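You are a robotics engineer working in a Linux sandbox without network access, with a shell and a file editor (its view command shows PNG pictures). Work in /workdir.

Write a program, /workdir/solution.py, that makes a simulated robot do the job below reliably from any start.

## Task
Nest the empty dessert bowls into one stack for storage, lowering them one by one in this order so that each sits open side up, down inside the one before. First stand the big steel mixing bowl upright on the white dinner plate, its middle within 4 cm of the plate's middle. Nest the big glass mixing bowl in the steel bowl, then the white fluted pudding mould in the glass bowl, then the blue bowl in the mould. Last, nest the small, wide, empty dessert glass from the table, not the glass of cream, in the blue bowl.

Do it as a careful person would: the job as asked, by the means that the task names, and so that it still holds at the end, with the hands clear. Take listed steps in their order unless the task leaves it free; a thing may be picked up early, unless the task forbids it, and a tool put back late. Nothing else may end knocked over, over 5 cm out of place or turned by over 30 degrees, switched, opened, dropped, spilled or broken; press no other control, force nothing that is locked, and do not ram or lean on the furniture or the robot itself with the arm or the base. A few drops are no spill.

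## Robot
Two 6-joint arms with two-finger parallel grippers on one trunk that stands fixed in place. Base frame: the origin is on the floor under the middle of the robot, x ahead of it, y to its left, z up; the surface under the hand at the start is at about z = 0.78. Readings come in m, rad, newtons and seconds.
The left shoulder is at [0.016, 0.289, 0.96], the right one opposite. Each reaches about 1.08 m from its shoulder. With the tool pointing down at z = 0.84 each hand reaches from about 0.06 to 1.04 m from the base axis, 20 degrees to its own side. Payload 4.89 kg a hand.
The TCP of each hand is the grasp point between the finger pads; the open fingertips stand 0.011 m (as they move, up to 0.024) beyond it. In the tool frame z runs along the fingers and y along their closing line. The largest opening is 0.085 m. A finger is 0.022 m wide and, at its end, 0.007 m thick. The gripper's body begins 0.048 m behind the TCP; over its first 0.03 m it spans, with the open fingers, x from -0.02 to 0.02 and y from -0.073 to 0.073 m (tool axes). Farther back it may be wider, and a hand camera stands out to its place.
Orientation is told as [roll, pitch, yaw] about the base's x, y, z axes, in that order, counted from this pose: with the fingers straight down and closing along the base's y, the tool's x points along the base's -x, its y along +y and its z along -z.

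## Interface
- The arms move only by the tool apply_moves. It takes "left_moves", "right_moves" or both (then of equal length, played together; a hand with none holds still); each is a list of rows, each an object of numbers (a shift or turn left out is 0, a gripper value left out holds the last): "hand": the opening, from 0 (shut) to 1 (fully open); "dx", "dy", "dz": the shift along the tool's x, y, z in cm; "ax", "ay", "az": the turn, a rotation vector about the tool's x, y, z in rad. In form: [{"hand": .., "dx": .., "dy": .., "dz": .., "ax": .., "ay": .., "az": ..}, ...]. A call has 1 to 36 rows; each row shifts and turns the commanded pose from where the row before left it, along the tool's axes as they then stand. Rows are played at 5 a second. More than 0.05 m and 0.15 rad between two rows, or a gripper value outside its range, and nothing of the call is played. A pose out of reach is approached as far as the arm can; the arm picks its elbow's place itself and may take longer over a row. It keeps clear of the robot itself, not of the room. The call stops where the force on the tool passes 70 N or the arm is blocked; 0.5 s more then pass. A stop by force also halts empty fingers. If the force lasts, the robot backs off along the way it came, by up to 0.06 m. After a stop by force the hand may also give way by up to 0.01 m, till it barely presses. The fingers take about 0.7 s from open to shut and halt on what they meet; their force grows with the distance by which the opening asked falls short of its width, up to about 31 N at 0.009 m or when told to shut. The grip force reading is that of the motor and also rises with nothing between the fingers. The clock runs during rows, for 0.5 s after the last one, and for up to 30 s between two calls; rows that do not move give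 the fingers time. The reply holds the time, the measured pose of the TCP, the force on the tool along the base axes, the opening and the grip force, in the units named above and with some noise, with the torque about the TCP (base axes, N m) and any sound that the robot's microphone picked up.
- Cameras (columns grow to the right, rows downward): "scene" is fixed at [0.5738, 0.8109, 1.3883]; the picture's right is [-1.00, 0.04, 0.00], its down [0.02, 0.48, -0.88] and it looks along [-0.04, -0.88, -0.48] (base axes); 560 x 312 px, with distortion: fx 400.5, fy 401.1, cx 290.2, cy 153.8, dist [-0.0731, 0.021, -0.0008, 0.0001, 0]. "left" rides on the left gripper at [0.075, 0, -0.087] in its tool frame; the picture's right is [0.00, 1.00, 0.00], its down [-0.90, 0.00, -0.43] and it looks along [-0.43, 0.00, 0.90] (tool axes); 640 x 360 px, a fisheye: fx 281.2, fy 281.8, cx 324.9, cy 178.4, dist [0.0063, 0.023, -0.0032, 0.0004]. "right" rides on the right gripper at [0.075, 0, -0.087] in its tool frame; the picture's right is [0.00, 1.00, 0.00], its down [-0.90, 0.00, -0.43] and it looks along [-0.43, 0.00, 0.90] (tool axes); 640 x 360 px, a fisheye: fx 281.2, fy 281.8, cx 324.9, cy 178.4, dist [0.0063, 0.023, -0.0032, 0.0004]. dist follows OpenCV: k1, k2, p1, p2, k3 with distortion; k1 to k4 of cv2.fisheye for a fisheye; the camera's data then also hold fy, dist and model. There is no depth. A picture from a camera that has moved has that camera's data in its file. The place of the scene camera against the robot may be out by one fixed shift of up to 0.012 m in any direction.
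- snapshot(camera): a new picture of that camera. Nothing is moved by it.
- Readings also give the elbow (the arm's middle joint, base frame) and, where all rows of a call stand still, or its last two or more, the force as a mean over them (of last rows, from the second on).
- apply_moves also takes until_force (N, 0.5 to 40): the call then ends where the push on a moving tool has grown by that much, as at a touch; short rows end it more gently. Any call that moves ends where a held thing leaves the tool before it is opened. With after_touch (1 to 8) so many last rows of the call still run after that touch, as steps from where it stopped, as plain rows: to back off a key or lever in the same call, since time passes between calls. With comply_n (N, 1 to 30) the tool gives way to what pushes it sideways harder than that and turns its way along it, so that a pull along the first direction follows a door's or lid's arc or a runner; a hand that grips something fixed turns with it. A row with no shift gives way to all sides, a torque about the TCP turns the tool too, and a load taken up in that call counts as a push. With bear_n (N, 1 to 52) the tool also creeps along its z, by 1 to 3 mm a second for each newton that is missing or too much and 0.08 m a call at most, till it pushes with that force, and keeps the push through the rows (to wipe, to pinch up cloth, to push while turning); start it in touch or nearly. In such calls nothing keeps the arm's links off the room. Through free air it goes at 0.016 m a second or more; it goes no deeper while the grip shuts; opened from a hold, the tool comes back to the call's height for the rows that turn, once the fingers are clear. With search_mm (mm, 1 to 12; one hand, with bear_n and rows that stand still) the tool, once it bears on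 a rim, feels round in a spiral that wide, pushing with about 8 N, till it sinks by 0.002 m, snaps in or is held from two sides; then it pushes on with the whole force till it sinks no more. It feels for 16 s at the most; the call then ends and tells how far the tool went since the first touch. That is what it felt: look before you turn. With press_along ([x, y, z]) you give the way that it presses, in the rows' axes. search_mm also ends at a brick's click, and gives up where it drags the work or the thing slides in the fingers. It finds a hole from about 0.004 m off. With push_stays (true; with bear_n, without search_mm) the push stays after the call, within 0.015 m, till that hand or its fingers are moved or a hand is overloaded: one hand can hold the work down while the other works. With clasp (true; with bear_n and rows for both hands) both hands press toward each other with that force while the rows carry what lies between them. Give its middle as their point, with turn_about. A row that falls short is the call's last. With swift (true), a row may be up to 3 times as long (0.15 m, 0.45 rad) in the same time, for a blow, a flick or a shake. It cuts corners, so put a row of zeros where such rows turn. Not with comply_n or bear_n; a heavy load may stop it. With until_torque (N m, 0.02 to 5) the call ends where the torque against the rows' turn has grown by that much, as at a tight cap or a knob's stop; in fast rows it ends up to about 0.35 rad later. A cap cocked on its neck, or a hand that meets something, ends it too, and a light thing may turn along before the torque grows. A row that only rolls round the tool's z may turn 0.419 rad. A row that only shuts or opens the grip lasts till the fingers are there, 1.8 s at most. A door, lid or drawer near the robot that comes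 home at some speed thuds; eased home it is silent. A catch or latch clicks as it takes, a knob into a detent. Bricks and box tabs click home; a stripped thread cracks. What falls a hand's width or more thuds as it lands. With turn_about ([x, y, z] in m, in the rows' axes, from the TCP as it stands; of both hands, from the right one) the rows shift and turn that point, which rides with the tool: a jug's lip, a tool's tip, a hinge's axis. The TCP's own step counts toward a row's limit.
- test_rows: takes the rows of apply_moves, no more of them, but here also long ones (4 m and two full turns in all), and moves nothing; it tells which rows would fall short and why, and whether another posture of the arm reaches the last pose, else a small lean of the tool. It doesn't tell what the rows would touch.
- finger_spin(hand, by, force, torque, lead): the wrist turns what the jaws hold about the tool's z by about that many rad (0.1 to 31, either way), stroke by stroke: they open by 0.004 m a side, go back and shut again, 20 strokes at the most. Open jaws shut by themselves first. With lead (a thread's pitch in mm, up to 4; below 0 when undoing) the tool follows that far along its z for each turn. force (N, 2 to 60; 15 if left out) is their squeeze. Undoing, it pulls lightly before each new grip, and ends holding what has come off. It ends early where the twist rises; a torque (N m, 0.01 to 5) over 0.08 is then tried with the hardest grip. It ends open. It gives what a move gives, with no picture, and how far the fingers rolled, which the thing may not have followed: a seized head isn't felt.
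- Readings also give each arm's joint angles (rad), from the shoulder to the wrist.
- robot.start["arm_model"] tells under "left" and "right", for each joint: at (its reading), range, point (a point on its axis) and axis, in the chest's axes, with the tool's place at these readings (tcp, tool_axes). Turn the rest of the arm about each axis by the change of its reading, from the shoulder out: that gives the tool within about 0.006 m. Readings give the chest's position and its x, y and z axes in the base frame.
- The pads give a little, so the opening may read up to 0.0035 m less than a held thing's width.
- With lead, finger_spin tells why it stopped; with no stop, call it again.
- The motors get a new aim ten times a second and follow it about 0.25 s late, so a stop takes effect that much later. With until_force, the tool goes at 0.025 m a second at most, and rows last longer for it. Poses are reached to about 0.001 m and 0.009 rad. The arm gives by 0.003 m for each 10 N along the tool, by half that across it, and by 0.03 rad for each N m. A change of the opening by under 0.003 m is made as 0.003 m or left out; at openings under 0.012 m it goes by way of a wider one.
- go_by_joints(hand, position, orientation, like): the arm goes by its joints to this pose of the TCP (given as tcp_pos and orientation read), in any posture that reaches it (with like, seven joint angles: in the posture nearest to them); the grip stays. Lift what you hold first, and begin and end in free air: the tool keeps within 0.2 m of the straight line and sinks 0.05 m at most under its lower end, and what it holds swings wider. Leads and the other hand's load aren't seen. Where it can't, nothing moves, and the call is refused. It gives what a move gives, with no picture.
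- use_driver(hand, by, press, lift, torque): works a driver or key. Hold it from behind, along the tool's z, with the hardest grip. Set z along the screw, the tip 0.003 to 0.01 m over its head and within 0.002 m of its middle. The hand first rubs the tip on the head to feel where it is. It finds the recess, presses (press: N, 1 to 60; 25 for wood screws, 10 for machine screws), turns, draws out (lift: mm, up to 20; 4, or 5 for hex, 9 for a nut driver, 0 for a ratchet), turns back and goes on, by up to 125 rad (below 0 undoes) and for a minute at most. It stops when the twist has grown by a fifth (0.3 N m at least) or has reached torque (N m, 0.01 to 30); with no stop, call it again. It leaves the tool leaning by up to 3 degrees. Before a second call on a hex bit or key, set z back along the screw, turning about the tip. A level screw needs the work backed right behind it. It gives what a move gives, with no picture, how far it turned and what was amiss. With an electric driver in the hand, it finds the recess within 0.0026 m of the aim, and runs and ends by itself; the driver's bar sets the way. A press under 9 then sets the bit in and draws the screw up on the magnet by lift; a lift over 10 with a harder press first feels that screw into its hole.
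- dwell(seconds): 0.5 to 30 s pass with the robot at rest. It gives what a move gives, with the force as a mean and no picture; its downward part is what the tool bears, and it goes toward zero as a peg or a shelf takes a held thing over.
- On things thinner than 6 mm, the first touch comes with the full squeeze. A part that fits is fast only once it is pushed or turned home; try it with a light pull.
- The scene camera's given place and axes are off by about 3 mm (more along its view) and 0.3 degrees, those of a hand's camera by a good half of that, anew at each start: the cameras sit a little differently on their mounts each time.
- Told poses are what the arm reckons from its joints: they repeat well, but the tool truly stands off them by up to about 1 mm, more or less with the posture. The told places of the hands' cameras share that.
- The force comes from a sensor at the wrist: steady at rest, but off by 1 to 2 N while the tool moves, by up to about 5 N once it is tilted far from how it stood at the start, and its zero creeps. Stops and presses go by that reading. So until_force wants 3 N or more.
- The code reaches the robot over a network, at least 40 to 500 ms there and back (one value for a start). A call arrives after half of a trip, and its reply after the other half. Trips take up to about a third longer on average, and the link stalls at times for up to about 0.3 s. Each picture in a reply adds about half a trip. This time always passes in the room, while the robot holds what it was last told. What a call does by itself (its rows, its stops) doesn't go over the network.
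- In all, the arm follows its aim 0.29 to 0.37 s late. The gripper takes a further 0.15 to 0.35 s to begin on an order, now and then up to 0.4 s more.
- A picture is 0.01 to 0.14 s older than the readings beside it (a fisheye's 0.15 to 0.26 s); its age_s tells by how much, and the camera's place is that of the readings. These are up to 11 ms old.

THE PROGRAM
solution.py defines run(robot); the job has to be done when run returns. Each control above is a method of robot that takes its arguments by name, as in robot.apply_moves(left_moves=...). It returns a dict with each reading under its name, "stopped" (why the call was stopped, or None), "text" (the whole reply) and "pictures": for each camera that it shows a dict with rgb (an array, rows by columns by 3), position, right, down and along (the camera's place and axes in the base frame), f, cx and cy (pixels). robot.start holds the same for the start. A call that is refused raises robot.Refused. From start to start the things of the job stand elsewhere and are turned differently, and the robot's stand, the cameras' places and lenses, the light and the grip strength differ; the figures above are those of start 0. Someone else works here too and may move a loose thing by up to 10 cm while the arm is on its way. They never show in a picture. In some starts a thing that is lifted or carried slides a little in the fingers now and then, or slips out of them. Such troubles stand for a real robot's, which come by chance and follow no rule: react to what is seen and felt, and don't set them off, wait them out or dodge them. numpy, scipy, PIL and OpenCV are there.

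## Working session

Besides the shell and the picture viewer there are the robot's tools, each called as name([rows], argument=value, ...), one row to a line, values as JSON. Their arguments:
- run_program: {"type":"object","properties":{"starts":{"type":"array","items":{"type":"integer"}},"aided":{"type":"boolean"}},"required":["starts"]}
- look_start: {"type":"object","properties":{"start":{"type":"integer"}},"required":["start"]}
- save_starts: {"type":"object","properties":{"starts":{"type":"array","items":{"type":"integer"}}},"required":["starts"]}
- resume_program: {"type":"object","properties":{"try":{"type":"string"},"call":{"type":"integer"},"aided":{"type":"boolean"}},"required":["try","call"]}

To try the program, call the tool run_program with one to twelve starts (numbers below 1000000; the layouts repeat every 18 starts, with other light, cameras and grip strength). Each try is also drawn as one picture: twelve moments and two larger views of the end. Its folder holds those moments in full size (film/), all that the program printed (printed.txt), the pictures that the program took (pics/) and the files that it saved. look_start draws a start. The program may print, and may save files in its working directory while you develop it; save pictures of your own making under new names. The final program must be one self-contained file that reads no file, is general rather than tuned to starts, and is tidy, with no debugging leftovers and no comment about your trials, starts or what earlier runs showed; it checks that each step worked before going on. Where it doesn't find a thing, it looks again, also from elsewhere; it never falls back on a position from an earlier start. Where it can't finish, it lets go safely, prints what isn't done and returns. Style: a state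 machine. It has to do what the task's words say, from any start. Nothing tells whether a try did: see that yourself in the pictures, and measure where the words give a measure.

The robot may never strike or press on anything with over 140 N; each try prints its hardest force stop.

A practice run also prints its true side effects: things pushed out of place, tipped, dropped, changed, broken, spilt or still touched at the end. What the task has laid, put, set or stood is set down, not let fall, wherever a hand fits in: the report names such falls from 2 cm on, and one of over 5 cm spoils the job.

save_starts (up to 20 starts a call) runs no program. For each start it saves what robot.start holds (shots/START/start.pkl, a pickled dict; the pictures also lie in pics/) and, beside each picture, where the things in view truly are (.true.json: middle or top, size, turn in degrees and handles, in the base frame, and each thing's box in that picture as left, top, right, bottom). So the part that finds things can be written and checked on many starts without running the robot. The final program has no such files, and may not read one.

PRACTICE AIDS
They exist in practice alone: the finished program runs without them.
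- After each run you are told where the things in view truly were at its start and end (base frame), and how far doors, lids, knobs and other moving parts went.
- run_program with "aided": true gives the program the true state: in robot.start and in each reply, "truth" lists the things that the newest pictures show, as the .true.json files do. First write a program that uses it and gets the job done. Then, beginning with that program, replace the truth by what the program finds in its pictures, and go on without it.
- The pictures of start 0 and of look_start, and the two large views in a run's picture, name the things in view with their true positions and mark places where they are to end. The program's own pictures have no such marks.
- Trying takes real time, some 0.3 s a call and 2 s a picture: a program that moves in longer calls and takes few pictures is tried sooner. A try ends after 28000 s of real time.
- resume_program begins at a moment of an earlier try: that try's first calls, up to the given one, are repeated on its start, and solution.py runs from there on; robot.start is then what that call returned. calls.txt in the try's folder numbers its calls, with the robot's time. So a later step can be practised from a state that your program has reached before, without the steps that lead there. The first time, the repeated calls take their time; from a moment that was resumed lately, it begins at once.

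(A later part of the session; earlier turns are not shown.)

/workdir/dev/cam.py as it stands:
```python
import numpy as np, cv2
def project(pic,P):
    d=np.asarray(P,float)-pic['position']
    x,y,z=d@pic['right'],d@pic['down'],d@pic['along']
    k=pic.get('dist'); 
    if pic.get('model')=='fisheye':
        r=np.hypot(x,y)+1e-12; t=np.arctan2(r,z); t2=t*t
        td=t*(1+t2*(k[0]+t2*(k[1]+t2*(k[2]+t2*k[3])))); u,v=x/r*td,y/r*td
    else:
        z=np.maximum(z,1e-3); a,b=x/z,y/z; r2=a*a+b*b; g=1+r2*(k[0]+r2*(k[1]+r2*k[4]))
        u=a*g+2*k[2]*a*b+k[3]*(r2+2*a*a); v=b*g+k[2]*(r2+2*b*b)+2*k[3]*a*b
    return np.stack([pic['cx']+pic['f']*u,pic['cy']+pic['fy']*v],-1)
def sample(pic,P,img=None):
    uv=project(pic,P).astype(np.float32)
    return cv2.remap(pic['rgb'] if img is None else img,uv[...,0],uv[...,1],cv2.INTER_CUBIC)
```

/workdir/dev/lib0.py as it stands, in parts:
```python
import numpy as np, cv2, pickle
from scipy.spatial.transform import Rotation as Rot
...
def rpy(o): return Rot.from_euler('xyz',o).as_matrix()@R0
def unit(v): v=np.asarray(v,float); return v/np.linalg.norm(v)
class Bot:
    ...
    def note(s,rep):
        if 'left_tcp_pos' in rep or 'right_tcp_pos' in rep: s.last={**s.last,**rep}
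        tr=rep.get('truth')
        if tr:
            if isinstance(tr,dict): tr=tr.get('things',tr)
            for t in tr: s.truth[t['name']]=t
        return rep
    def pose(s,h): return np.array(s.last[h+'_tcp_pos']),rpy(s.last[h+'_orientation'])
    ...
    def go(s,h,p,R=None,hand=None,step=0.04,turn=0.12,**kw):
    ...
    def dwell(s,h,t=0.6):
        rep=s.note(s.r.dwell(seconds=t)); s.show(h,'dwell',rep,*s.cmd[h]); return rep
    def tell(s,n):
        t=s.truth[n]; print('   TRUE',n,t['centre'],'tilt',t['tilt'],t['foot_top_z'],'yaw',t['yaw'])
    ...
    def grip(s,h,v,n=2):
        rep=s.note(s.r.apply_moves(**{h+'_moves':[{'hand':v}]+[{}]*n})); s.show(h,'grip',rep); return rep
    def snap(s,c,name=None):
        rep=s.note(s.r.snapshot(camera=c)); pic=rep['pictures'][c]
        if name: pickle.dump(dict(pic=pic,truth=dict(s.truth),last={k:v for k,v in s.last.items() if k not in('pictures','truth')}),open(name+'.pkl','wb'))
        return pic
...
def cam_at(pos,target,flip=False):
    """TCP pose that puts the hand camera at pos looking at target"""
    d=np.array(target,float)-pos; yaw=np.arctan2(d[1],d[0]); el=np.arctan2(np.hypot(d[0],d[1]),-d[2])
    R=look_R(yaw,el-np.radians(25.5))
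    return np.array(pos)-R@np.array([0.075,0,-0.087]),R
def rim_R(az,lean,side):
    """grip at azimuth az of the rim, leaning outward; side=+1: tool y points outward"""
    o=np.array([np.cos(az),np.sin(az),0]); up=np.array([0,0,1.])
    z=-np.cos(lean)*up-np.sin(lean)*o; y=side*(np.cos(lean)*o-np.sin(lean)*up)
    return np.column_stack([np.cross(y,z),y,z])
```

run_program(starts=[14], aided=true)

```text
start 14: the program crashed; ended at 153 s after 96 calls; force stops 0; side effects: blue bowl is still touched; picture: runs/003_start14/film.png
truly, at the start (base frame, m): steel mixing bowl middle [0.5, 0.19, 0.842], turned -90.0 degrees; dinner plate middle [0.52, -0.12, 0.792], turned -90.0 degrees; glass mixing bowl middle [0.798, -0.329, 0.83], turned -90.0 degrees; steel bowl top [0.5, 0.19, 0.784], turned -90.0 degrees; fluted pudding mould middle [0.48, -0.406, 0.82], turned 21.0 degrees; glass bowl top [0.798, -0.329, 0.786], turned -90.0 degrees; blue bowl middle [0.908, -0.173, 0.811], turned -90.0 degrees; mould top [0.48, -0.406, 0.785], turned 21.0 degrees; dessert glass middle [0.67, 0.02, 0.811], turned -90.0 degrees; blue bowl top [0.908, -0.173, 0.784], turned -90.0 degrees; blender speed dial middle [0.757, 0.059, 0.857], turned to 0.0 degrees (shut 0.0, open 135.0)
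truly, at the end (base frame, m): steel mixing bowl middle [0.5, 0.18, 0.842], turned -91.0 degrees; dinner plate middle [0.52, -0.12, 0.792], turned -90.0 degrees; glass mixing bowl middle [0.8, -0.337, 0.83], turned -93.0 degrees; steel bowl top [0.5, 0.18, 0.784], turned -91.0 degrees; fluted pudding mould middle [0.469, -0.408, 0.82], turned 14.0 degrees; glass bowl top [0.8, -0.337, 0.786], turned -93.0 degrees; blue bowl middle [0.911, -0.175, 0.865], turned -92.0 degrees; dessert glass middle [0.67, 0.02, 0.811], turned -90.0 degrees; blue bowl top [0.913, -0.175, 0.839], turned -92.0 degrees; drinking glass middle [0.758, -0.141, 0.826], turned -90.0 degrees; blender base middle [0.845, 0.059, 0.857], turned -90.0 degrees; blender speed dial middle [0.757, 0.059, 0.857], turned to 0.0 degrees (shut 0.0, open 135.0); pulse button middle [0.763, 0.054, 0.818], slid to -0.0 (shut 0.0, open 0.003); blender base cord middle [1.065, 0.165, 0.803]
truly, parts that move: blender speed dial turns from 0 (shut) to 135 (open) degrees: 0 at the start, 0 to 0 on the way, 0 at the end; pulse button slides from 0 (shut) to 3 (open) mm: -0 at the start, -0 to -0 on the way, -0 at the end
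ip [ 0.4252 -0.3405  0.8604]  F[-1.0, -0.4, 0.3] M[0.06, -0.12, 0.03] w0.0384 g0.1 
t134.0 right go [ 0.4161 -0.3302  0.9272] err [-0.  -0.3 -0.3] [ 0.    -0.006 -0.005] F[-0.4, 0.2, 0.1] M[-0.01, -0.05, 0.01] w0.0384 g0.0 
t135.9 right go [ 0.416  -0.33    1.0995] err [-0.1 -0.1 -0.5] [ 0.002 -0.005 -0.005] F[-0.1, -0.2, 0.2] M[0.06, -0.01, 0.0] w0.0384 g0.0 
   TRUE fluted pudding mould [0.469, -0.408, 0.82] tilt 0 [0.78, 0.86] yaw 14.0
==== blue bowl 190 25 0.022
t139.5 right go [ 0.8139 -0.19    1.0494] err [-0.1 -0.4 -0.6] [ 0.002 -0.001 -0.002] F[-1.0, -0.6, 1.6] M[0.08, -0.01, 0.0] w0.0384 g0.0 
t141.1 right go [ 0.8144 -0.19    0.9061] err [ 0.4 -0.4 -0.2] [ 0.002 -0.001 -0.003] F[-0.8, -0.3, 1.1] M[0.07, -0.03, 0.01] w0.0384 g0.0 
t142.8 right go [ 0.8434 -0.1847  0.8428] err [ 0.2 -0.3 -0. ] [ 0.002 -0.001 -0.003] F[-0.6, -0.4, 1.6] M[0.05, 0.03, 0.02] w0.0384 g0.1 
t144.0 right dwell [ 0.8434 -0.1848  0.8428] err [ 0.2 -0.4 -0. ] [ 0.002 -0.001 -0.003] F[-0.6, -0.3, 1.2] M[0.04, -0.01, 0.03] w0.0384 g0.1 
t146.9 right grip [ 0.8434 -0.1848  0.8426]  F[-0.7, -0.6, 1.5] M[0.08, 0.02, 0.03] w0.0047 g33.0 
t148.2 right dwell [ 0.8434 -0.1848  0.8426] err [ 0.2 -0.4 -0.2] [ 0.002 -0.    -0.003] F[-1.0, 0.0, 1.9] M[-0.02, 0.01, -0.01] w0.0047 g32.4 
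   TRUE blue bowl [0.911, -0.175, 0.815] tilt 4 [0.779, 0.852] yaw -92.0
t150.7 right go [ 0.8433 -0.185   0.8925] err [ 0.1 -0.6 -0.3] [ 0.002 -0.    -0.003] F[-0.8, -0.6, 0.5] M[0.09, 0.0, -0.01] w0.0047 g33.6 
t152.4 right dwell [ 0.8433 -0.185   0.8926] err [ 0.1 -0.6 -0.2] [ 0.002 -0.    -0.003] F[-0.7, -0.8, 0.1] M[0.12, -0.01, 0.0] w0.0047 g33.2 
Traceback (most recent call last):
  File "solution.py", line 80, in run
    test('blue bowl','right',190,25,0.065,0.841,0.022,1,'blue')
    ~~~~^^^^^^^^^^^^^^^^^^^^^^^^^^^^^^^^^^^^^^^^^^^^^^^^^^^^^^^
  File "solution.py", line 72, in test
    b.go(h,p+[0,0,lift],step=0.008); b.dwell(h,1.0); b.snap(h,tag); b.tell(n); b.dwell(h,3.0); b.snap('scene',tag+'_s'); b.tell(n)
                                                                    ~~~~~~^^^
  File "solution.py", line 39, in tell
    t=s.truth[n]; print('   TRUE',n,t['centre'],'tilt',t['tilt'],t['foot_top_z'],'yaw',t['yaw'])
                                    ~^^^^^^^^^^
KeyError: 'centre'
```

```bash
cd /workdir; grep -e TRUE -e dwell -e === -e '!!' runs/003_start14/printed.txt | sed 's/right //; s/left //' | cut -c1-170; python3 -c "
import cv2,numpy as np,pickle
n=['steel10','steel20','glass15','glass25','mould','blue']
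ims=[pickle.load(open(f'runs/003_start14/{k}.pkl','rb'))['pic']['rgb'][:,:,::-1] for k in n]
cv2.imwrite('/tmp/m.png',np.vstack([np.hstack(ims[i*2:i*2+2]) for i in range(3)]))
"
```

```text
==== steel mixing bowl 90 10 0.033
t6.8 dwell [0.4999 0.3115 0.8961] err [-0.1  0.1 -0. ] [-0.     0.003 -0.004] F[-0.4, -0.8, -0.6] M[0.1, -0.05, 0.02] w0.0384 g0.1 
t10.5 dwell [0.5    0.3116 0.896 ] err [ 0.   0.2 -0.1] [-0.     0.003 -0.002] F[0.5, -0.3, -0.6] M[0.12, 0.06, 0.03] w0.0161 g35.8 
   TRUE steel mixing bowl [0.5, 0.187, 0.843] tilt 0 [0.78, 0.905] yaw -90.0
t14.8 dwell [0.4999 0.3124 0.9454] err [-0.1  1.  -0.7] [0.002 0.    0.005] F[-0.6, -1.2, -3.7] M[0.57, -0.07, -0.01] w0.0161 g35.5 
   TRUE steel mixing bowl [0.5, 0.188, 0.888] tilt 2 [0.821, 0.955] yaw -90.0
t18.7 dwell [0.4999 0.3124 0.9454] err [-0.1  1.  -0.7] [0.002 0.    0.005] F[-0.4, -0.9, -3.9] M[0.52, -0.04, -0.02] w0.0161 g36.0 
   TRUE steel mixing bowl [0.5, 0.188, 0.888] tilt 2 [0.821, 0.955] yaw -90.0
   TRUE steel mixing bowl [0.5, 0.187, 0.842] tilt 0 [0.78, 0.905] yaw -90.0
==== steel mixing bowl 90 20 0.033
t32.2 dwell [0.4998 0.3072 0.8963] err [-0.2  0.3 -0.2] [ 0.    -0.001  0.002] F[-0.5, -1.4, -0.2] M[0.17, -0.02, 0.03] w0.0384 g0.1 
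t36.8 dwell [0.4999 0.3073 0.8964] err [-0.1  0.4 -0.1] [ 0.014 -0.002  0.002] F[-1.0, -1.9, -1.5] M[0.62, -0.1, 0.05] w0.0161 g35.7 
   TRUE steel mixing bowl [0.5, 0.176, 0.859] tilt 7 [0.782, 0.937] yaw -90.0
t42.0 dwell [0.5    0.3067 0.9461] err [ 0.  -0.2 -0.4] [0.    0.002 0.002] F[-0.1, -1.9, -4.0] M[0.66, 0.02, 0.0] w0.0161 g35.7 
   TRUE steel mixing bowl [0.5, 0.175, 0.911] tilt 8 [0.831, 0.991] yaw -90.0
t46.0 dwell [0.5    0.3066 0.9461] err [ 0.  -0.3 -0.4] [0.    0.002 0.002] F[-0.5, -1.8, -3.8] M[0.64, -0.02, 0.02] w0.0161 g36.2 
   TRUE steel mixing bowl [0.5, 0.175, 0.911] tilt 8 [0.831, 0.99] yaw -90.0
   TRUE steel mixing bowl [0.5, 0.18, 0.842] tilt 0 [0.78, 0.905] yaw -91.0
==== glass mixing bowl 150 15 0.033
t62.3 dwell [ 0.7038 -0.2744  0.8725] err [-0.1  0.3  0.2] [ 0.002 -0.001 -0.   ] F[-0.8, 0.1, 0.7] M[0.03, -0.07, 0.03] w0.0381 g0.0 
t66.1 dwell [ 0.704  -0.2741  0.8721] err [ 0.1  0.6 -0.2] [0.003 0.011 0.006] F[-0.2, 1.1, 0.6] M[0.1, 0.3, 0.17] w0.004 g33.1 
   TRUE glass mixing bowl [0.798, -0.334, 0.831] tilt 0 [0.78, 0.882] yaw -93.0
t70.3 dwell [ 0.7033 -0.2744  0.922 ] err [-0.6  0.3 -0.3] [ 0.004  0.003 -0.002] F[-0.7, -0.3, -7.8] M[0.55, 0.72, -0.01] w0.004 g32.3 
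   TRUE glass mixing bowl [0.797, -0.335, 0.881] tilt 1 [0.829, 0.932] yaw -93.0
t74.3 dwell [ 0.7033 -0.2744  0.922 ] err [-0.6  0.3 -0.3] [ 0.004  0.003 -0.002] F[-0.9, -0.5, -7.9] M[0.58, 0.69, 0.0] w0.004 g32.5 
   TRUE glass mixing bowl [0.797, -0.335, 0.88] tilt 1 [0.829, 0.932] yaw -93.0
   TRUE glass mixing bowl [0.798, -0.334, 0.83] tilt 0 [0.78, 0.881] yaw -93.0
==== glass mixing bowl 150 25 0.018
t88.1 dwell [ 0.7003 -0.2769  0.8868] err [0.6 0.3 0.4] [ 0.002  0.    -0.002] F[-0.9, -0.1, 1.1] M[0.06, -0.05, 0.03] w0.0381 g0.0 
t92.1 dwell [ 0.7003 -0.277   0.8854] err [ 0.6  0.2 -1. ] [ 0.01   0.017 -0.   ] F[-1.7, 0.8, 0.3] M[0.29, 0.45, 0.1] w0.0065 g35.9 
   TRUE glass mixing bowl [0.801, -0.336, 0.83] tilt 0 [0.78, 0.881] yaw -93.0
t96.3 dwell [ 0.6992 -0.2767  0.9364] err [-0.5  0.5 -0. ] [-0.001 -0.001 -0.003] F[-0.5, 0.3, -7.0] M[0.38, 0.64, -0.03] w0.0121 g35.6 
   TRUE glass mixing bowl [0.782, -0.327, 0.845] tilt 20 [0.745, 0.945] yaw -95.0
t100.3 dwell [ 0.6992 -0.2767  0.9364] err [-0.5  0.5 -0. ] [-0.001 -0.001 -0.003] F[-0.4, 0.1, -7.3] M[0.38, 0.63, -0.02] w0.0121 g35.8 
   TRUE glass mixing bowl [0.782, -0.327, 0.845] tilt 20 [0.745, 0.945] yaw -95.0
   TRUE glass mixing bowl [0.8, -0.337, 0.83] tilt 0 [0.78, 0.881] yaw -93.0
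==== fluted pudding mould 130 12 0.025
t115.6 dwell [ 0.4255 -0.3411  0.859 ] err [ 0.  -0.1 -0. ] [ 0.001 -0.003 -0.002] F[-0.6, -0.2, 0.7] M[0.06, -0.06, 0.03] w0.0381 g0.0 
t119.3 dwell [ 0.4264 -0.3415  0.8603] err [ 0.9 -0.5  1.3] [-0.    -0.005 -0.   ] F[2.1, -0.1, 3.0] M[-0.07, -0.05, 0.06] w0.0136 g35.8 
   TRUE fluted pudding mould [0.47, -0.408, 0.82] tilt 0 [0.78, 0.861] yaw 14.0
t123.5 dwell [ 0.4256 -0.341   0.9087] err [ 0.1  0.  -0.3] [ 0.004  0.003 -0.003] F[-0.6, 0.1, -8.1] M[0.57, 0.28, 0.02] w0.0136 g35.9 
   TRUE fluted pudding mould [0.469, -0.408, 0.867] tilt 1 [0.825, 0.91] yaw 14.0
t127.6 dwell [ 0.4256 -0.341   0.9087] err [ 0.1  0.  -0.3] [ 0.004  0.003 -0.003] F[-0.6, -0.5, -8.2] M[0.64, 0.29, 0.03] w0.0136 g35.8 
   TRUE fluted pudding mould [0.469, -0.408, 0.867] tilt 1 [0.825, 0.91] yaw 14.0
   TRUE fluted pudding mould [0.469, -0.408, 0.82] tilt 0 [0.78, 0.86] yaw 14.0
==== blue bowl 190 25 0.022
t144.0 dwell [ 0.8434 -0.1848  0.8428] err [ 0.2 -0.4 -0. ] [ 0.002 -0.001 -0.003] F[-0.6, -0.3, 1.2] M[0.04, -0.01, 0.03] w0.0384 g0.1 
t148.2 dwell [ 0.8434 -0.1848  0.8426] err [ 0.2 -0.4 -0.2] [ 0.002 -0.    -0.003] F[-1.0, 0.0, 1.9] M[-0.02, 0.01, -0.01] w0.0047 g32.4 
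   TRUE blue bowl [0.911, -0.175, 0.815] tilt 4 [0.779, 0.852] yaw -92.0
t152.4 dwell [ 0.8433 -0.185   0.8926] err [ 0.1 -0.6 -0.2] [ 0.002 -0.    -0.003] F[-0.7, -0.8, 0.1] M[0.12, -0.01, 0.0] w0.0047 g33.2 
    b.go(h,p+[0,0,lift],step=0.008); b.dwell(h,1.0); b.snap(h,tag); b.tell(n); b.dwell(h,3.0); b.snap('scene',tag+'_s'); b.tell(n)
    t=s.truth[n]; print('   TRUE',n,t['centre'],'tilt',t['tilt'],t['foot_top_z'],'yaw',t['yaw'])
```

View /tmp/m.png

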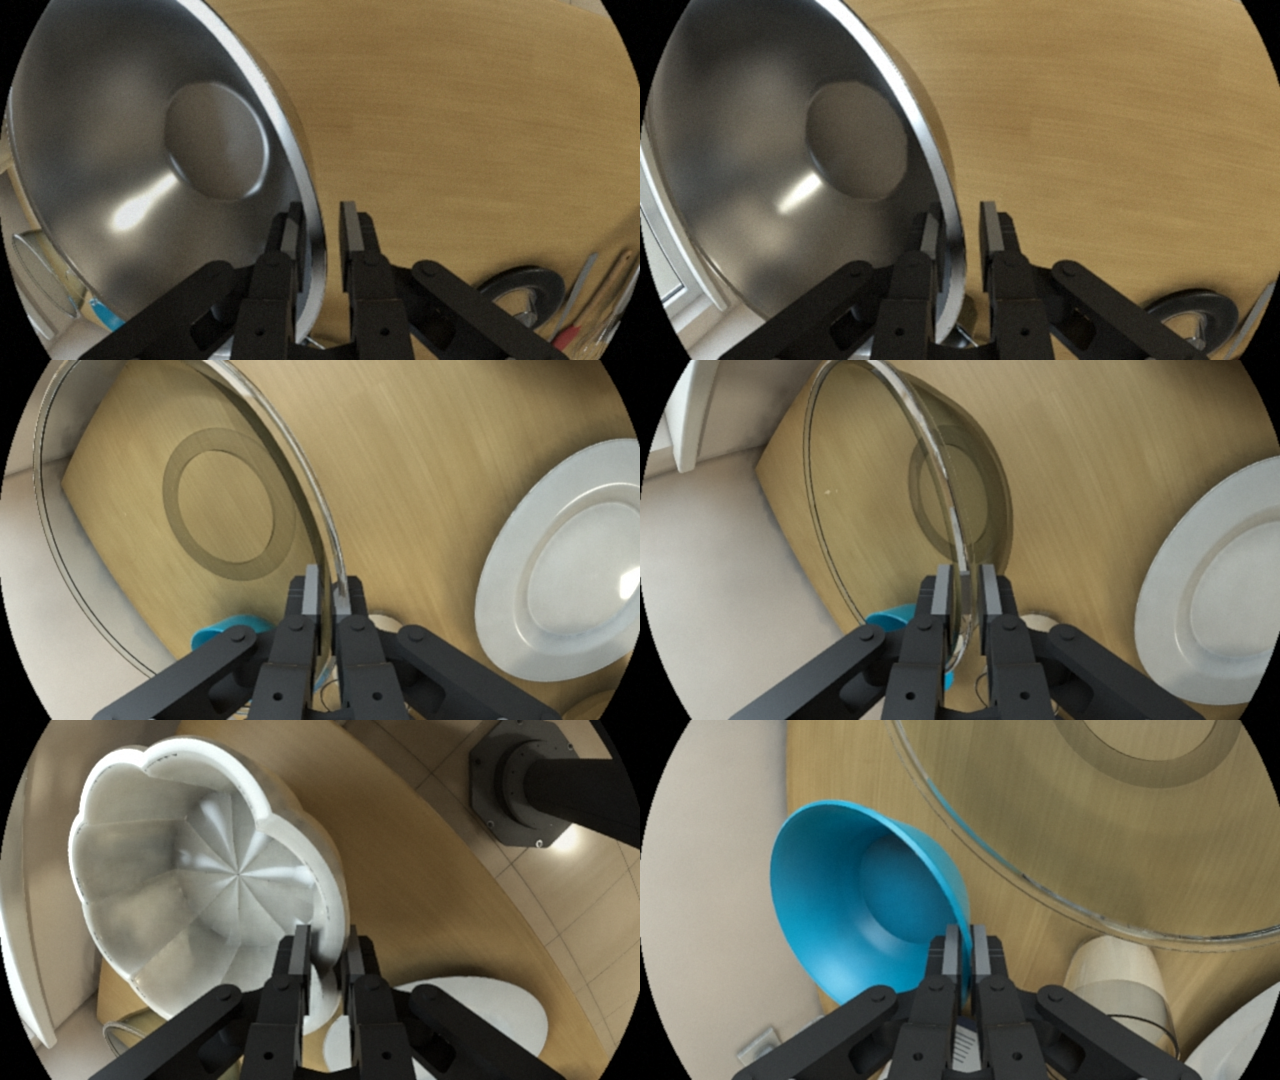

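```bash
cd /workdir; python3 - <<'E'
s=open('dev/lib0.py').read()
s=s.replace("for t in tr: s.truth[t['name']]=t","for t in tr:\n                if 'centre' in t: s.truth[t['name']]=t")
s+='''
SPEC={'steel mixing bowl':dict(r=0.126,h=0.125,lean=12,depth=0.033),
'glass mixing bowl':dict(r=0.1135,h=0.101,lean=16,depth=0.033),
'fluted pudding mould':dict(r=0.085,h=0.08,lean=13,depth=0.025),
'blue bowl':dict(r=0.065,h=0.061,lean=21,depth=0.014),
'dessert glass':dict(r=0.043,h=0.063,lean=6,depth=0.02)}
ST,GL,MO,BL,DE=list(SPEC)
def outv(az): return np.array([np.cos(np.radians(az)),np.sin(np.radians(az)),0])
def pick(b,n,h,az,side,up=1.08,**over):
    S={**SPEC[n],**over}; c=np.array(b.truth[n]['centre']); R=rim_R(np.radians(az),np.radians(S['lean']),side)
    print('==== pick',n,az,S)
    rim=np.array([c[0],c[1],0.78+S['h']])+S['r']*outv(az); p=rim+R[:,2]*(S['depth']-0.024); pre=p-R[:,2]*0.07
    b.go(h,[pre[0],pre[1],1.05],R,hand=0.45); b.go(h,pre); b.go(h,p,step=0.02)
    b.grip(h,0.0,2); b.go(h,p+[0,0,0.03],step=0.01); b.go(h,[p[0],p[1],up],step=0.03); b.snap(h); b.tell(n)
    return R.T@(np.array(b.truth[n]['centre'])-b.pose(h)[0])
def report(b,*names):
    b.snap('scene')
    for n in names: b.tell(n)
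'''
open('dev/lib0.py','w').write(s)
E
cat > dev/ex3.py <<'E'
def run(robot):
    b=Bot(robot)
    b.go('left',[0.55,0.0,1.05],rpy([0,0,np.pi/2]),hand=0.06)
    p,R=cam_at(np.array([0.55,-0.22,1.10]),[0.55,0,1.07]); b.go('right',p+[0,-0.1,0.03],R); b.go('right',p,R); b.snap('right','g05')
    b.grip('left',0.25); b.snap('right','g21')
    b.go('left',[0.55,0.0,1.05],rpy([0,0,0]),hand=0.06);  b.snap('right','gx')
    b.go('right',p+[0,-0.1,0.03],R); b.go('right',[0.5,-0.4,1.15],rpy([0,0,0]))
    off=pick(b,ST,'left',90,1,up=0.96)
    pl=np.array(b.truth['dinner plate']['centre']); R=b.cmd['left'][1]; p=pl-R@off
    b.go('left',[p[0],p[1],0.96]); b.go('left',[p[0],p[1],0.92]); b.dwell('left'); b.go('left',[p[0],p[1],0.89],step=0.002,until_force=3); b.dwell('left'); report(b,ST)
    b.grip('left',0.4); p=b.cmd['left'][0]; b.go('left',p-R[:,2]*0.07); b.go('left',[0.45,0.3,1.15]); report(b,ST)
    off=pick(b,GL,'right',180,1)
    st=np.array(b.truth[ST]['centre']); R=b.cmd['right'][1]; p=st-R@off
    b.go('right',[p[0],p[1],1.08],step=0.03); b.go('right',[p[0],p[1],0.96],step=0.02); b.dwell('right'); report(b,ST,GL)
    b.go('right',[p[0],p[1],0.88],step=0.003,until_force=3); b.dwell('right'); report(b,ST,GL); b.snap('right','glass_in')
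    b.grip('right',0.14); report(b,ST,GL);  p=b.cmd['right'][0]; b.go('right',p-R[:,2]*0.07); report(b,ST,GL)
    off=pick(b,MO,'right',180,1)
    st=np.array(b.truth[GL]['centre']); R=b.cmd['right'][1]; p=st-R@off
    b.go('right',[p[0],p[1],1.08],step=0.03); b.go('right',[p[0],p[1],0.96],step=0.02); b.dwell('right'); report(b,ST,GL,MO)
    b.go('right',[p[0],p[1],0.87],step=0.003,until_force=3); b.dwell('right'); report(b,ST,GL,MO); b.snap('right','mould_in')
    b.grip('right',0.23); report(b,ST,GL,MO);  p=b.cmd['right'][0]; b.go('right',p-R[:,2]*0.07); report(b,ST,GL,MO)
    off=pick(b,BL,'right',180,1)
    st=np.array(b.truth[MO]['centre']); R=b.cmd['right'][1]; p=st-R@off
    b.go('right',[p[0],p[1],1.08],step=0.03); b.go('right',[p[0],p[1],0.96],step=0.02); b.dwell('right'); report(b,MO,BL)
    b.go('right',[p[0],p[1],0.86],step=0.003,until_force=3); b.dwell('right'); report(b,ST,GL,MO,BL); b.snap('right','blue_in')
    b.grip('right',0.14); report(b,MO,BL);  p=b.cmd['right'][0]; b.go('right',p-R[:,2]*0.07); b.snap('right'); report(b,MO,BL)
    b.go('right',[0.5,-0.4,1.15])
    off=pick(b,DE,'left',110,1)
    st=np.array(b.truth[BL]['centre']); R=b.cmd['left'][1]; p=st-R@off
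    b.go('left',[p[0],p[1],1.08],step=0.03); b.go('left',[p[0],p[1],0.96],step=0.02); b.dwell('left'); report(b,BL,DE)
    b.go('left',[p[0],p[1],0.85],step=0.003,until_force=3); b.dwell('left'); report(b,BL,DE); b.snap('left','dess_in')
    b.grip('left',0.14); report(b,BL,DE);  p=b.cmd['left'][0]; b.go('left',p-R[:,2]*0.07); b.go('left',[st[0],st[1],1.1],rpy([0,0,0]),hand=1); b.snap('left','end'); report(b,ST,GL,MO,BL,DE)
E
cat dev/lib0.py dev/ex3.py > solution.py
```

```text
(no output)
```

run_program(starts=[14], aided=true)

```text
start 14: the program ran to its end; ended at 169 s after 107 calls; force stops 0; side effects: none; picture: runs/004_start14/film.png
truly, at the start (base frame, m): steel mixing bowl middle [0.5, 0.19, 0.842], turned -90.0 degrees; dinner plate middle [0.52, -0.12, 0.792], turned -90.0 degrees; glass mixing bowl middle [0.798, -0.329, 0.83], turned -90.0 degrees; steel bowl top [0.5, 0.19, 0.784], turned -90.0 degrees; fluted pudding mould middle [0.48, -0.406, 0.82], turned 21.0 degrees; glass bowl top [0.798, -0.329, 0.786], turned -90.0 degrees; blue bowl middle [0.908, -0.173, 0.811], turned -90.0 degrees; mould top [0.48, -0.406, 0.785], turned 21.0 degrees; dessert glass middle [0.67, 0.02, 0.811], turned -90.0 degrees; blue bowl top [0.908, -0.173, 0.784], turned -90.0 degrees; blender speed dial middle [0.757, 0.059, 0.857], turned to 0.0 degrees (shut 0.0, open 135.0)
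truly, at the end (base frame, m): steel mixing bowl middle [0.47, -0.118, 0.856], turned -90.0 degrees; dinner plate middle [0.52, -0.12, 0.792], turned -90.0 degrees; glass mixing bowl middle [0.474, -0.117, 0.858], turned -93.0 degrees; steel bowl top [0.458, -0.117, 0.799], turned -90.0 degrees; fluted pudding mould middle [0.473, -0.117, 0.857], turned 23.0 degrees; glass bowl top [0.471, -0.116, 0.814], turned -93.0 degrees; blue bowl middle [0.471, -0.118, 0.853], turned -92.0 degrees; mould top [0.469, -0.116, 0.822], turned 23.0 degrees; dessert glass middle [0.477, -0.117, 0.857], turned -88.0 degrees; blue bowl top [0.467, -0.117, 0.827], turned -92.0 degrees; drinking glass middle [0.756, -0.14, 0.826], turned -88.0 degrees; blender speed dial middle [0.757, 0.059, 0.857], turned to 0.0 degrees (shut 0.0, open 135.0); pulse button middle [0.763, 0.054, 0.818], slid to -0.0 (shut 0.0, open 0.003)
truly, parts that move: blender speed dial turns from 0 (shut) to 135 (open) degrees: 0 at the start, 0 to 0 on the way, 0 at the end; pulse button slides from 0 (shut) to 3 (open) mm: -0 at the start, -0 to -0 on the way, -0 at the end; jug safety pin slides from 0 (shut) to 5 (open) mm: -0 at the start, -0 to -0 on the way, -0 at the end
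.1, -2.4] M[0.19, -0.09, 0.01] w0.0053 g34.0 
t149.7 left go [0.6539 0.06   1.0798] err [-1.3 -0.8 -0.2] [ 0.002 -0.001 -0.003] F[0.0, -1.1, -1.4] M[0.2, 0.01, -0.01] w0.0053 g34.0 
   TRUE dessert glass [0.667, 0.023, 1.04] tilt 5 [1.004, 1.077] yaw -91.0
t152.7 left go [ 0.4564 -0.0818  1.0794] err [-1.5 -0.8 -0.6] [ 0.    -0.002 -0.003] F[0.5, -1.3, -1.5] M[0.24, 0.1, 0.0] w0.0053 g34.1 
t154.9 left go [ 0.4566 -0.0817  0.9594] err [-1.3 -0.7 -0.6] [ 0.    -0.002 -0.003] F[-0.4, -1.6, -0.3] M[0.31, -0.04, 0.02] w0.0053 g33.6 
t156.2 left dwell [ 0.4567 -0.0818  0.9596] err [-1.2 -0.8 -0.4] [ 0.002 -0.001 -0.003] F[-0.5, -1.6, -0.4] M[0.31, -0.05, 0.03] w0.0053 g34.4 
   TRUE blue bowl [0.471, -0.118, 0.853] tilt 8 [0.813, 0.894] yaw -92.0
   TRUE dessert glass [0.47, -0.119, 0.92] tilt 6 [0.883, 0.957] yaw -91.0
   !! ["stopped in row 22 (left hand): the force on the tool changed by as much as was asked; the commanded pose now lies on the row's line, as far along as the tool got"]
t161.6 left go [ 0.4575 -0.0824  0.9001] err [-0.4 -1.4 50.1] [-0.001 -0.002 -0.002] F[0.1, -1.0, -0.1] M[0.14, -0.02, 0.03] w0.0053 g33.8 stopped in row 22 (left hand): the force on the tool changed by as much as was asked; the commanded pose now lies on the row's line, as far along as the tool got
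t162.9 left dwell [ 0.4575 -0.0823  0.9001] err [0.  0.1 0. ] [ 0.001  0.    -0.001] F[-0.3, -1.0, -0.4] M[0.11, -0.08, 0.03] w0.0053 g33.9 
   TRUE blue bowl [0.471, -0.118, 0.853] tilt 8 [0.813, 0.894] yaw -92.0
   TRUE dessert glass [0.47, -0.119, 0.861] tilt 5 [0.824, 0.897] yaw -91.0
t165.1 left grip [ 0.4575 -0.0823  0.9001]  F[-0.6, -0.8, -0.4] M[0.12, -0.08, 0.01] w0.0121 g0.0 
   TRUE blue bowl [0.471, -0.118, 0.853] tilt 8 [0.813, 0.894] yaw -92.0
   TRUE dessert glass [0.477, -0.117, 0.857] tilt 8 [0.819, 0.896] yaw -88.0
t166.7 left go [ 0.4542 -0.0746  0.9698] err [-0.8  0.9  0.1] [0. 0. 0.] F[-1.1, -1.0, -1.0] M[0.14, -0.17, 0.0] w0.0121 g0.1 
t168.3 left go [ 0.4705 -0.1173  1.0998] err [-0.5  0.7 -0.2] [ 0.002  0.002 -0.002] F[0.2, -1.0, -0.5] M[0.15, 0.03, -0.01] w0.0853 g0.1 
   TRUE steel mixing bowl [0.47, -0.118, 0.856] tilt 11 [0.769, 0.943] yaw -90.0
   TRUE glass mixing bowl [0.474, -0.117, 0.858] tilt 5 [0.797, 0.919] yaw -93.0
   TRUE fluted pudding mould [0.473, -0.117, 0.857] tilt 8 [0.801, 0.914] yaw 23.0
   TRUE blue bowl [0.471, -0.118, 0.853] tilt 8 [0.813, 0.894] yaw -92.0
   TRUE dessert glass [0.477, -0.117, 0.857] tilt 8 [0.819, 0.896] yaw -88.0
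```

```bash
cd /workdir; cat > dev/log.sh <<'E'
#!/bin/bash
# compact view of an exploring run
grep -e TRUE -e dwell -e === -e stopped -e grip -e '^#' $1/printed.txt | grep -v '!!' | sed 's/right //; s/left //; s/err \[[^]]*\] \[[^]]*\]//; s/stopped in row \([0-9]*\) ([a-z ]*): the force on the tool changed.*/TOUCH/; s/mixing bowl//; s/fluted pudding //' | cut -c1-150
E
chmod +x dev/log.sh; dev/log.sh runs/004_start14 | head -75
cat > dev/grip.py <<'E'
import pickle,sys; sys.path.insert(0,'dev')
from cam import *; from lib0 import rpy
out=[]
for f in ['g05','g21','gx']:
    d=pickle.load(open(f'runs/004_start14/{f}.pkl','rb')); pic=d['pic']; p=np.array(d['last']['left_tcp_pos'])
    S=3000; r,z=np.meshgrid(np.arange(-.1*S,.1*S)/S,(0.16*S-np.arange(0.19*S))/S)
    im=sample(pic,p+np.dstack([r,-0.011+0*r,z]))[:,:,::-1].copy(); im=(255*(im/255)**0.6).astype(np.uint8)
    for k in range(-10,11):
        for j in range(-3,16): cv2.circle(im,(int((k/100+.1)*S),int((0.16-j/100)*S)),1+(k%5==0 and j%5==0)*2,(0,0,255),-1)
    out.append(im)
cv2.imwrite('/tmp/m.png',np.hstack(out))
E
python3 dev/grip.py
```

```text
t11.0 grip [5.5000e-01 5.0000e-04 1.0506e+00]  F[-0.2, -1.1, -0.4] M[0.15, -0.04, 0.0] w0.0217 g0.1 
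==== pick steel  90 {'r': 0.126, 'h': 0.125, 'lean': 12, 'depth': 0.033}
t28.3 grip [0.4993 0.3152 0.8975]  F[0.8, -0.9, -0.7] M[0.19, 0.02, 0.13] w0.0155 g35.6 
   TRUE steel  [0.498, 0.189, 0.906] tilt 0 [0.842, 0.969] yaw -91.0
t36.3 dwell [0.5203 0.0063 0.9204]  F[-0.5, -1.5, -3.7] M[0.62, -0.05, 0.03] w0.0155 g36.0 
t39.3 go [0.5205 0.0067 0.9036]  F[-0.2, -2.5, -1.9] M[0.55, -0.07, 0.02] w0.0155 g36.2 TOUCH
t40.6 dwell [0.5205 0.0067 0.9037]  F[-0.3, -2.1, -2.4] M[0.53, -0.06, 0.01] w0.0155 g36.3 
   TRUE steel  [0.52, -0.119, 0.849] tilt 0 [0.786, 0.911] yaw -91.0
t43.0 grip [0.5205 0.0067 0.9037]  F[-0.8, -2.3, -0.3] M[0.31, -0.11, 0.04] w0.0341 g0.1 
   TRUE steel  [0.52, -0.119, 0.849] tilt 0 [0.786, 0.911] yaw -91.0
==== pick glass  180 {'r': 0.1135, 'h': 0.101, 'lean': 16, 'depth': 0.033}
t56.0 grip [ 0.6866 -0.3281  0.8717]  F[-1.5, 1.0, 0.7] M[0.08, 0.54, 0.07] w0.0056 g35.1 
   TRUE glass  [0.798, -0.331, 1.04] tilt 1 [0.987, 1.093] yaw -91.0
t67.2 dwell [ 0.4081 -0.1171  0.9588]  F[-0.8, -0.3, -7.7] M[0.06, 0.88, 0.01] w0.0059 g34.8 
   TRUE steel  [0.52, -0.119, 0.849] tilt 0 [0.786, 0.911] yaw -91.0
   TRUE glass  [0.52, -0.118, 0.919] tilt 1 [0.866, 0.972] yaw -91.0
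t71.9 go [ 0.4086 -0.1173  0.9116]  F[0.5, -0.5, -7.1] M[0.11, 0.87, 0.0] w0.0056 g35.2 TOUCH
t73.2 dwell [ 0.4085 -0.1173  0.9116]  F[0.8, -0.7, -7.6] M[0.07, 0.92, 0.0] w0.0056 g35.8 
   TRUE steel  [0.516, -0.119, 0.851] tilt 3 [0.782, 0.92] yaw -91.0
   TRUE glass  [0.521, -0.118, 0.872] tilt 1 [0.819, 0.925] yaw -91.0
t75.7 grip [ 0.4086 -0.1173  0.9119]  F[0.6, -0.9, 2.1] M[0.14, 0.27, -0.01] w0.0115 g0.2 
   TRUE steel  [0.514, -0.118, 0.851] tilt 3 [0.781, 0.921] yaw -90.0
   TRUE glass  [0.518, -0.117, 0.872] tilt 1 [0.818, 0.925] yaw -90.0
   TRUE steel  [0.472, -0.117, 0.857] tilt 14 [0.766, 0.948] yaw -90.0
   TRUE glass  [0.475, -0.118, 0.888] tilt 26 [0.792, 0.984] yaw -90.0
==== pick mould 180 {'r': 0.085, 'h': 0.08, 'lean': 13, 'depth': 0.025}
t85.7 grip [ 0.3954 -0.4061  0.8609]  F[2.2, -1.2, 3.1] M[0.11, 0.19, -0.01] w0.0136 g36.0 
   TRUE mould [0.474, -0.403, 1.04] tilt 0 [0.999, 1.08] yaw 24.0
t96.5 dwell [ 0.3944 -0.119   0.9597]  F[-0.5, -0.9, -7.4] M[0.08, 0.62, 0.03] w0.0149 g35.5 
   TRUE steel  [0.469, -0.118, 0.856] tilt 11 [0.769, 0.943] yaw -90.0
   TRUE glass  [0.474, -0.117, 0.858] tilt 5 [0.798, 0.919] yaw -93.0
   TRUE mould [0.473, -0.116, 0.909] tilt 4 [0.861, 0.957] yaw 24.0
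t100.0 go [ 0.3948 -0.1188  0.9297]  F[0.5, -0.7, -6.9] M[0.07, 0.69, 0.01] w0.0149 g35.5 TOUCH
t101.3 dwell [ 0.3947 -0.1187  0.9298]  F[-0.5, -0.4, -7.5] M[0.03, 0.59, 0.01] w0.0149 g36.3 
   TRUE steel  [0.469, -0.118, 0.856] tilt 11 [0.769, 0.943] yaw -90.0
   TRUE glass  [0.474, -0.117, 0.858] tilt 5 [0.798, 0.919] yaw -93.0
   TRUE mould [0.474, -0.116, 0.879] tilt 4 [0.83, 0.927] yaw 24.0
t103.8 grip [ 0.3948 -0.1185  0.9302]  F[0.2, -1.0, 2.0] M[0.13, 0.0, 0.03] w0.0192 g0.0 
   TRUE steel  [0.469, -0.118, 0.856] tilt 11 [0.769, 0.943] yaw -90.0
   TRUE glass  [0.474, -0.117, 0.858] tilt 5 [0.797, 0.919] yaw -93.0
   TRUE mould [0.473, -0.117, 0.857] tilt 8 [0.801, 0.914] yaw 23.0
   TRUE steel  [0.469, -0.118, 0.856] tilt 11 [0.769, 0.943] yaw -90.0
   TRUE glass  [0.474, -0.117, 0.858] tilt 5 [0.797, 0.919] yaw -93.0
   TRUE mould [0.473, -0.117, 0.857] tilt 8 [0.8, 0.914] yaw 23.0
==== pick blue bowl 180 {'r': 0.065, 'h': 0.061, 'lean': 21, 'depth': 0.014}
t114.4 grip [ 0.8407 -0.1755  0.8596]  F[1.2, -6.3, 17.7] M[0.19, 0.61, 0.26] w0.004 g32.2 
   TRUE blue bowl [0.911, -0.173, 1.033] tilt 1 [1.001, 1.065] yaw -92.0
t125.7 dwell [ 0.4008 -0.117   0.9592]  F[-0.4, -0.2, 0.9] M[0.06, 0.05, 0.02] w0.004 g31.7 
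   TRUE mould [0.473, -0.117, 0.857] tilt 8 [0.8, 0.914] yaw 23.0
   TRUE blue bowl [0.473, -0.116, 0.911] tilt 1 [0.879, 0.942] yaw -92.0
t129.1 go [ 0.401  -0.1166  0.9317]  F[-0.7, -0.2, 1.8] M[0.11, -0.05, 0.01] w0.004 g31.6 TOUCH
t130.4 dwell [ 0.401  -0.1166  0.9318]  F[-0.5, -0.2, 0.8] M[0.05, -0.03, 0.0] w0.004 g32.2 
   TRUE steel  [0.469, -0.118, 0.856] tilt 11 [0.769, 0.943] yaw -90.0
   TRUE glass  [0.474, -0.117, 0.858] tilt 5 [0.797, 0.919] yaw -93.0
   TRUE mould [0.473, -0.117, 0.857] tilt 8 [0.801, 0.914] yaw 23.0
   TRUE blue bowl [0.473, -0.116, 0.883] tilt 1 [0.852, 0.914] yaw -92.0
t132.9 grip [ 0.4011 -0.1165  0.9332]  F[-0.7, -0.5, 4.1] M[0.1, -0.07, -0.01] w0.0121 g0.1 
   TRUE mould [0.473, -0.117, 0.857] tilt 8 [0.801, 0.914] yaw 23.0
   TRUE blue bowl [0.471, -0.118, 0.853] tilt 8 [0.813, 0.894] yaw -92.0
   TRUE mould [0.473, -0.117, 0.857] tilt 8 [0.801, 0.914] yaw 23.0
   TRUE blue bowl [0.471, -0.118, 0.853] tilt 8 [0.813, 0.894] yaw -92.0
==== pick dessert glass 110 {'r': 0.043, 'h': 0.063, 'lean': 6, 'depth': 0.02}
t145.8 grip [0.655  0.0589 0.8495]  F[0.6, -2.8, 5.1] M[-0.34, -0.13, -0.01] w0.0056 g34.2 
   TRUE dessert glass [0.667, 0.023, 1.04] tilt 5 [1.004, 1.077] yaw -91.0
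t156.2 dwell [ 0.4567 -0.0818  0.9596]  F[-0.5, -1.6, -0.4] M[0.31, -0.05, 0.03] w0.0053 g34.4 
   TRUE blue bowl [0.471, -0.118, 0.853] tilt 8 [0.813, 0.894] yaw -92.0
   TRUE dessert glass [0.47, -0.119, 0.92] tilt 6 [0.883, 0.957] yaw -91.0
t161.6 go [ 0.4575 -0.0824  0.9001]  F[0.1, -1.0, -0.1] M[0.14, -0.02, 0.03] w0.0053 g33.8 TOUCH
t162.9 dwell [ 0.4575 -0.0823  0.9001]  F[-0.3, -1.0, -0.4] M[0.11, -0.08, 0.03] w0.0053 g33.9 
   TRUE blue bowl [0.471, -0.118, 0.853] tilt 8 [0.813, 0.894] yaw -92.0
   TRUE dessert glass [0.47, -0.119, 0.861] tilt 5 [0.824, 0.897] yaw -91.0
t165.1 grip [ 0.4575 -0.0823  0.9001]  F[-0.6, -0.8, -0.4] M[0.12, -0.08, 0.01] w0.0121 g0.0 
   TRUE blue bowl [0.471, -0.118, 0.853] tilt 8 [0.813, 0.894] yaw -92.0
   TRUE dessert glass [0.477, -0.117, 0.857] tilt 8 [0.819, 0.896] yaw -88.0
   TRUE steel  [0.47, -0.118, 0.856] tilt 11 [0.769, 0.943] yaw -90.0
```

View /tmp/m.png

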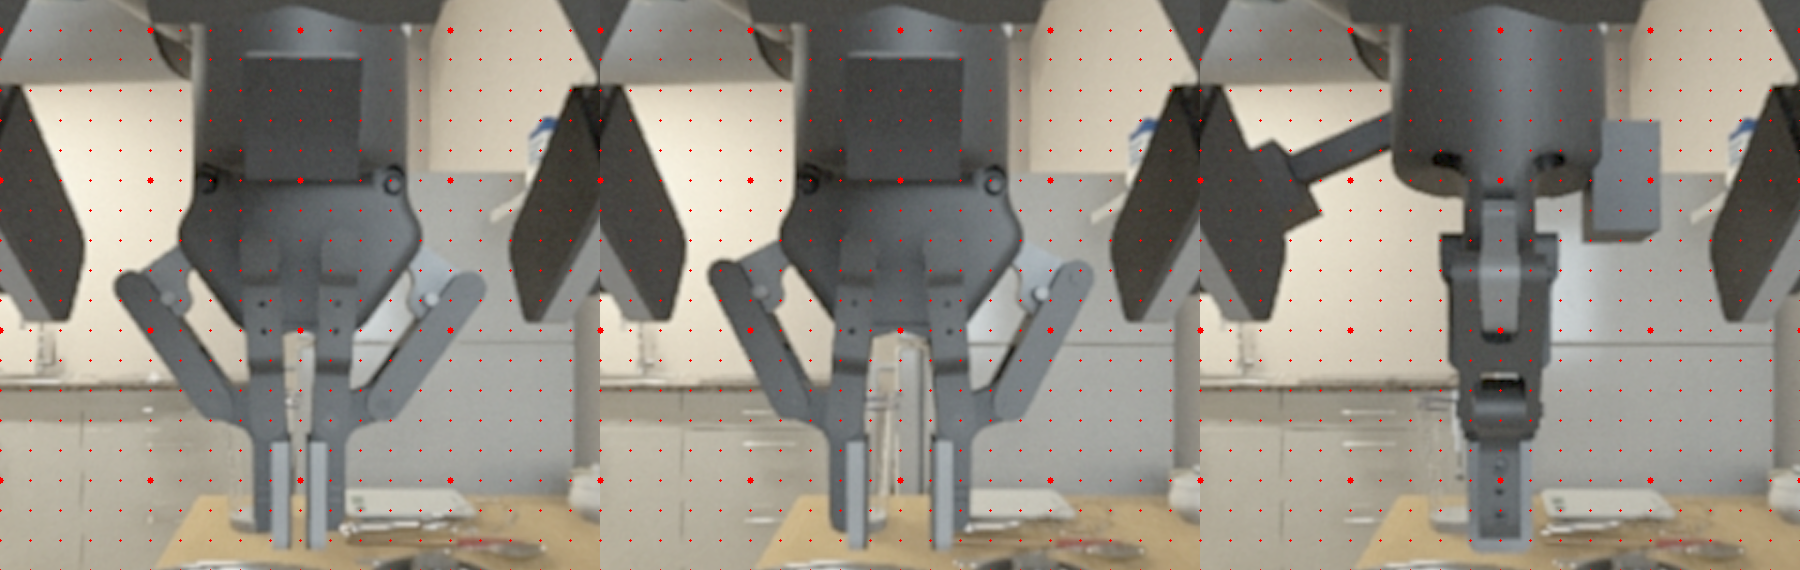

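```bash
cd /workdir; python3 - <<'E'
s=open('dev/lib0.py').read()
s=s.replace("import numpy as np, cv2, pickle","import numpy as np, cv2, pickle, builtins\n_LOG=open('log.txt','w')\ndef print(*a): builtins.print(*a,file=_LOG,flush=True)")
s=s.replace("'dessert glass':dict(r=0.043,h=0.063,lean=6","'dessert glass':dict(r=0.043,h=0.063,lean=11")
s+='''
def place(b,n,h,host,side,tilt,hb,force,wide=0.022,out=0.002,shift=0.0):
    print('==== place',n,tilt,hb,force,wide,out,shift)
    S=SPEC[n]; p,R=b.cmd[h]; b.snap(h); c=np.array(b.truth[n]['centre']); b.snap('scene'); H=np.array(b.truth[host]['centre'])
    piv=R.T@(c+[0,0,hb-S['h']/2]-b.pose(h)[0])
    o=side*R[:,1]; o=unit([o[0],o[1],0]); R2=Rot.from_rotvec(np.cross(o,[0,0,1])*np.radians(tilt)).as_matrix()@R
    q=H+o*shift-R2@piv
    b.go(h,[q[0],q[1],max(p[2],1.0)],R2,step=0.03); b.go(h,[q[0],q[1],0.96],step=0.02); b.dwell(h)
    b.go(h,[q[0],q[1],0.85],step=0.004,until_force=force); b.dwell(h); b.snap(h,'in_'+n[:4]); report(b,ST,host,n)
    w=b.last[h+'_gripper_width']; p=b.cmd[h][0]-side*R2[:,1]*(wide/2-out)
    rows=b.rows(h,p,R2,step=0.0031); k=len(rows)
    for i,r in enumerate(rows): r['hand']=float((w+wide*(i+1)/k)/0.085)
    b.note(b.r.apply_moves(**{h+'_moves':rows+[{}]*2})); b.cmd[h]=(p,R2); b.dwell(h); report(b,ST,host,n)
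    b.go(h,p-R2[:,2]*0.04,step=0.01); b.go(h,p-R2[:,2]*0.04+[0,0,0.1]); b.snap(h); report(b,ST,host,n)
'''
open('dev/lib0.py','w').write(s)
E
sed -i 's#\$1/printed.txt#$1/log.txt#' dev/log.sh
cat > dev/ex4.py <<'E'
def run(robot):
    b=Bot(robot)
    pick(b,ST,'left',90,1,up=0.96); place(b,ST,'left','dinner plate',1,0,0,3)
    b.go('left',[0.45,0.3,1.15])
    pick(b,GL,'right',180,1,depth=0.03); place(b,GL,'right',ST,1,16,0.11,5)
    pick(b,MO,'right',180,1); place(b,MO,'right',GL,1,10,0.03,5)
    pick(b,BL,'right',215,1); place(b,BL,'right',MO,1,12,0.03,3)
    b.go('right',[0.5,-0.4,1.15])
    pick(b,DE,'left',110,1); place(b,DE,'left',BL,1,3,0,3)
    st=b.truth[ST]['centre']; b.go('left',[st[0],st[1],1.1],rpy([0,0,0]),hand=1); b.snap('left','end'); report(b,ST,GL,MO,BL,DE)
E
cat dev/lib0.py dev/ex4.py > solution.py
```

```text
(no output)
```

run_program(starts=[14], aided=true)

```text
start 14: the program ran to its end; ended at 168 s after 120 calls; force stops 0; side effects: none; picture: runs/005_start14/film.png
truly, at the start (base frame, m): steel mixing bowl middle [0.5, 0.19, 0.842], turned -90.0 degrees; dinner plate middle [0.52, -0.12, 0.792], turned -90.0 degrees; glass mixing bowl middle [0.798, -0.329, 0.83], turned -90.0 degrees; steel bowl top [0.5, 0.19, 0.784], turned -90.0 degrees; fluted pudding mould middle [0.48, -0.406, 0.82], turned 21.0 degrees; glass bowl top [0.798, -0.329, 0.786], turned -90.0 degrees; blue bowl middle [0.908, -0.173, 0.811], turned -90.0 degrees; mould top [0.48, -0.406, 0.785], turned 21.0 degrees; dessert glass middle [0.67, 0.02, 0.811], turned -90.0 degrees; blue bowl top [0.908, -0.173, 0.784], turned -90.0 degrees; blender speed dial middle [0.757, 0.059, 0.857], turned to 0.0 degrees (shut 0.0, open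 135.0)
truly, at the end (base frame, m): steel mixing bowl middle [0.523, -0.12, 0.849], turned -91.0 degrees; dinner plate middle [0.52, -0.12, 0.792], turned -90.0 degrees; glass mixing bowl middle [0.515, -0.12, 0.853], turned -91.0 degrees; steel bowl top [0.523, -0.12, 0.79], turned -91.0 degrees; fluted pudding mould middle [0.515, -0.12, 0.852], turned 25.0 degrees; glass bowl top [0.506, -0.12, 0.81], turned -91.0 degrees; blue bowl middle [0.517, -0.121, 0.848], turned -93.0 degrees; mould top [0.508, -0.121, 0.818], turned 25.0 degrees; dessert glass middle [0.529, -0.12, 0.85], turned -76.0 degrees; blue bowl top [0.512, -0.121, 0.821], turned -93.0 degrees; drinking glass middle [0.758, -0.141, 0.826], turned -90.0 degrees; blender speed dial middle [0.757, 0.059, 0.857], turned to 0.0 degrees (shut 0.0, open 135.0); pulse button middle [0.763, 0.054, 0.818], slid to -0.0 (shut 0.0, open 0.003); blender base middle [0.845, 0.059, 0.857], turned -90.0 degrees
truly, parts that move: blender speed dial turns from 0 (shut) to 135 (open) degrees: 0 at the start, 0 to 0 on the way, 0 at the end; pulse button slides from 0 (shut) to 3 (open) mm: -0 at the start, -0 to -0 on the way, -0 at the end; jug safety pin slides from 0 (shut) to 5 (open) mm: -0 at the start, -0 to -0 on the way, -0 at the end
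```

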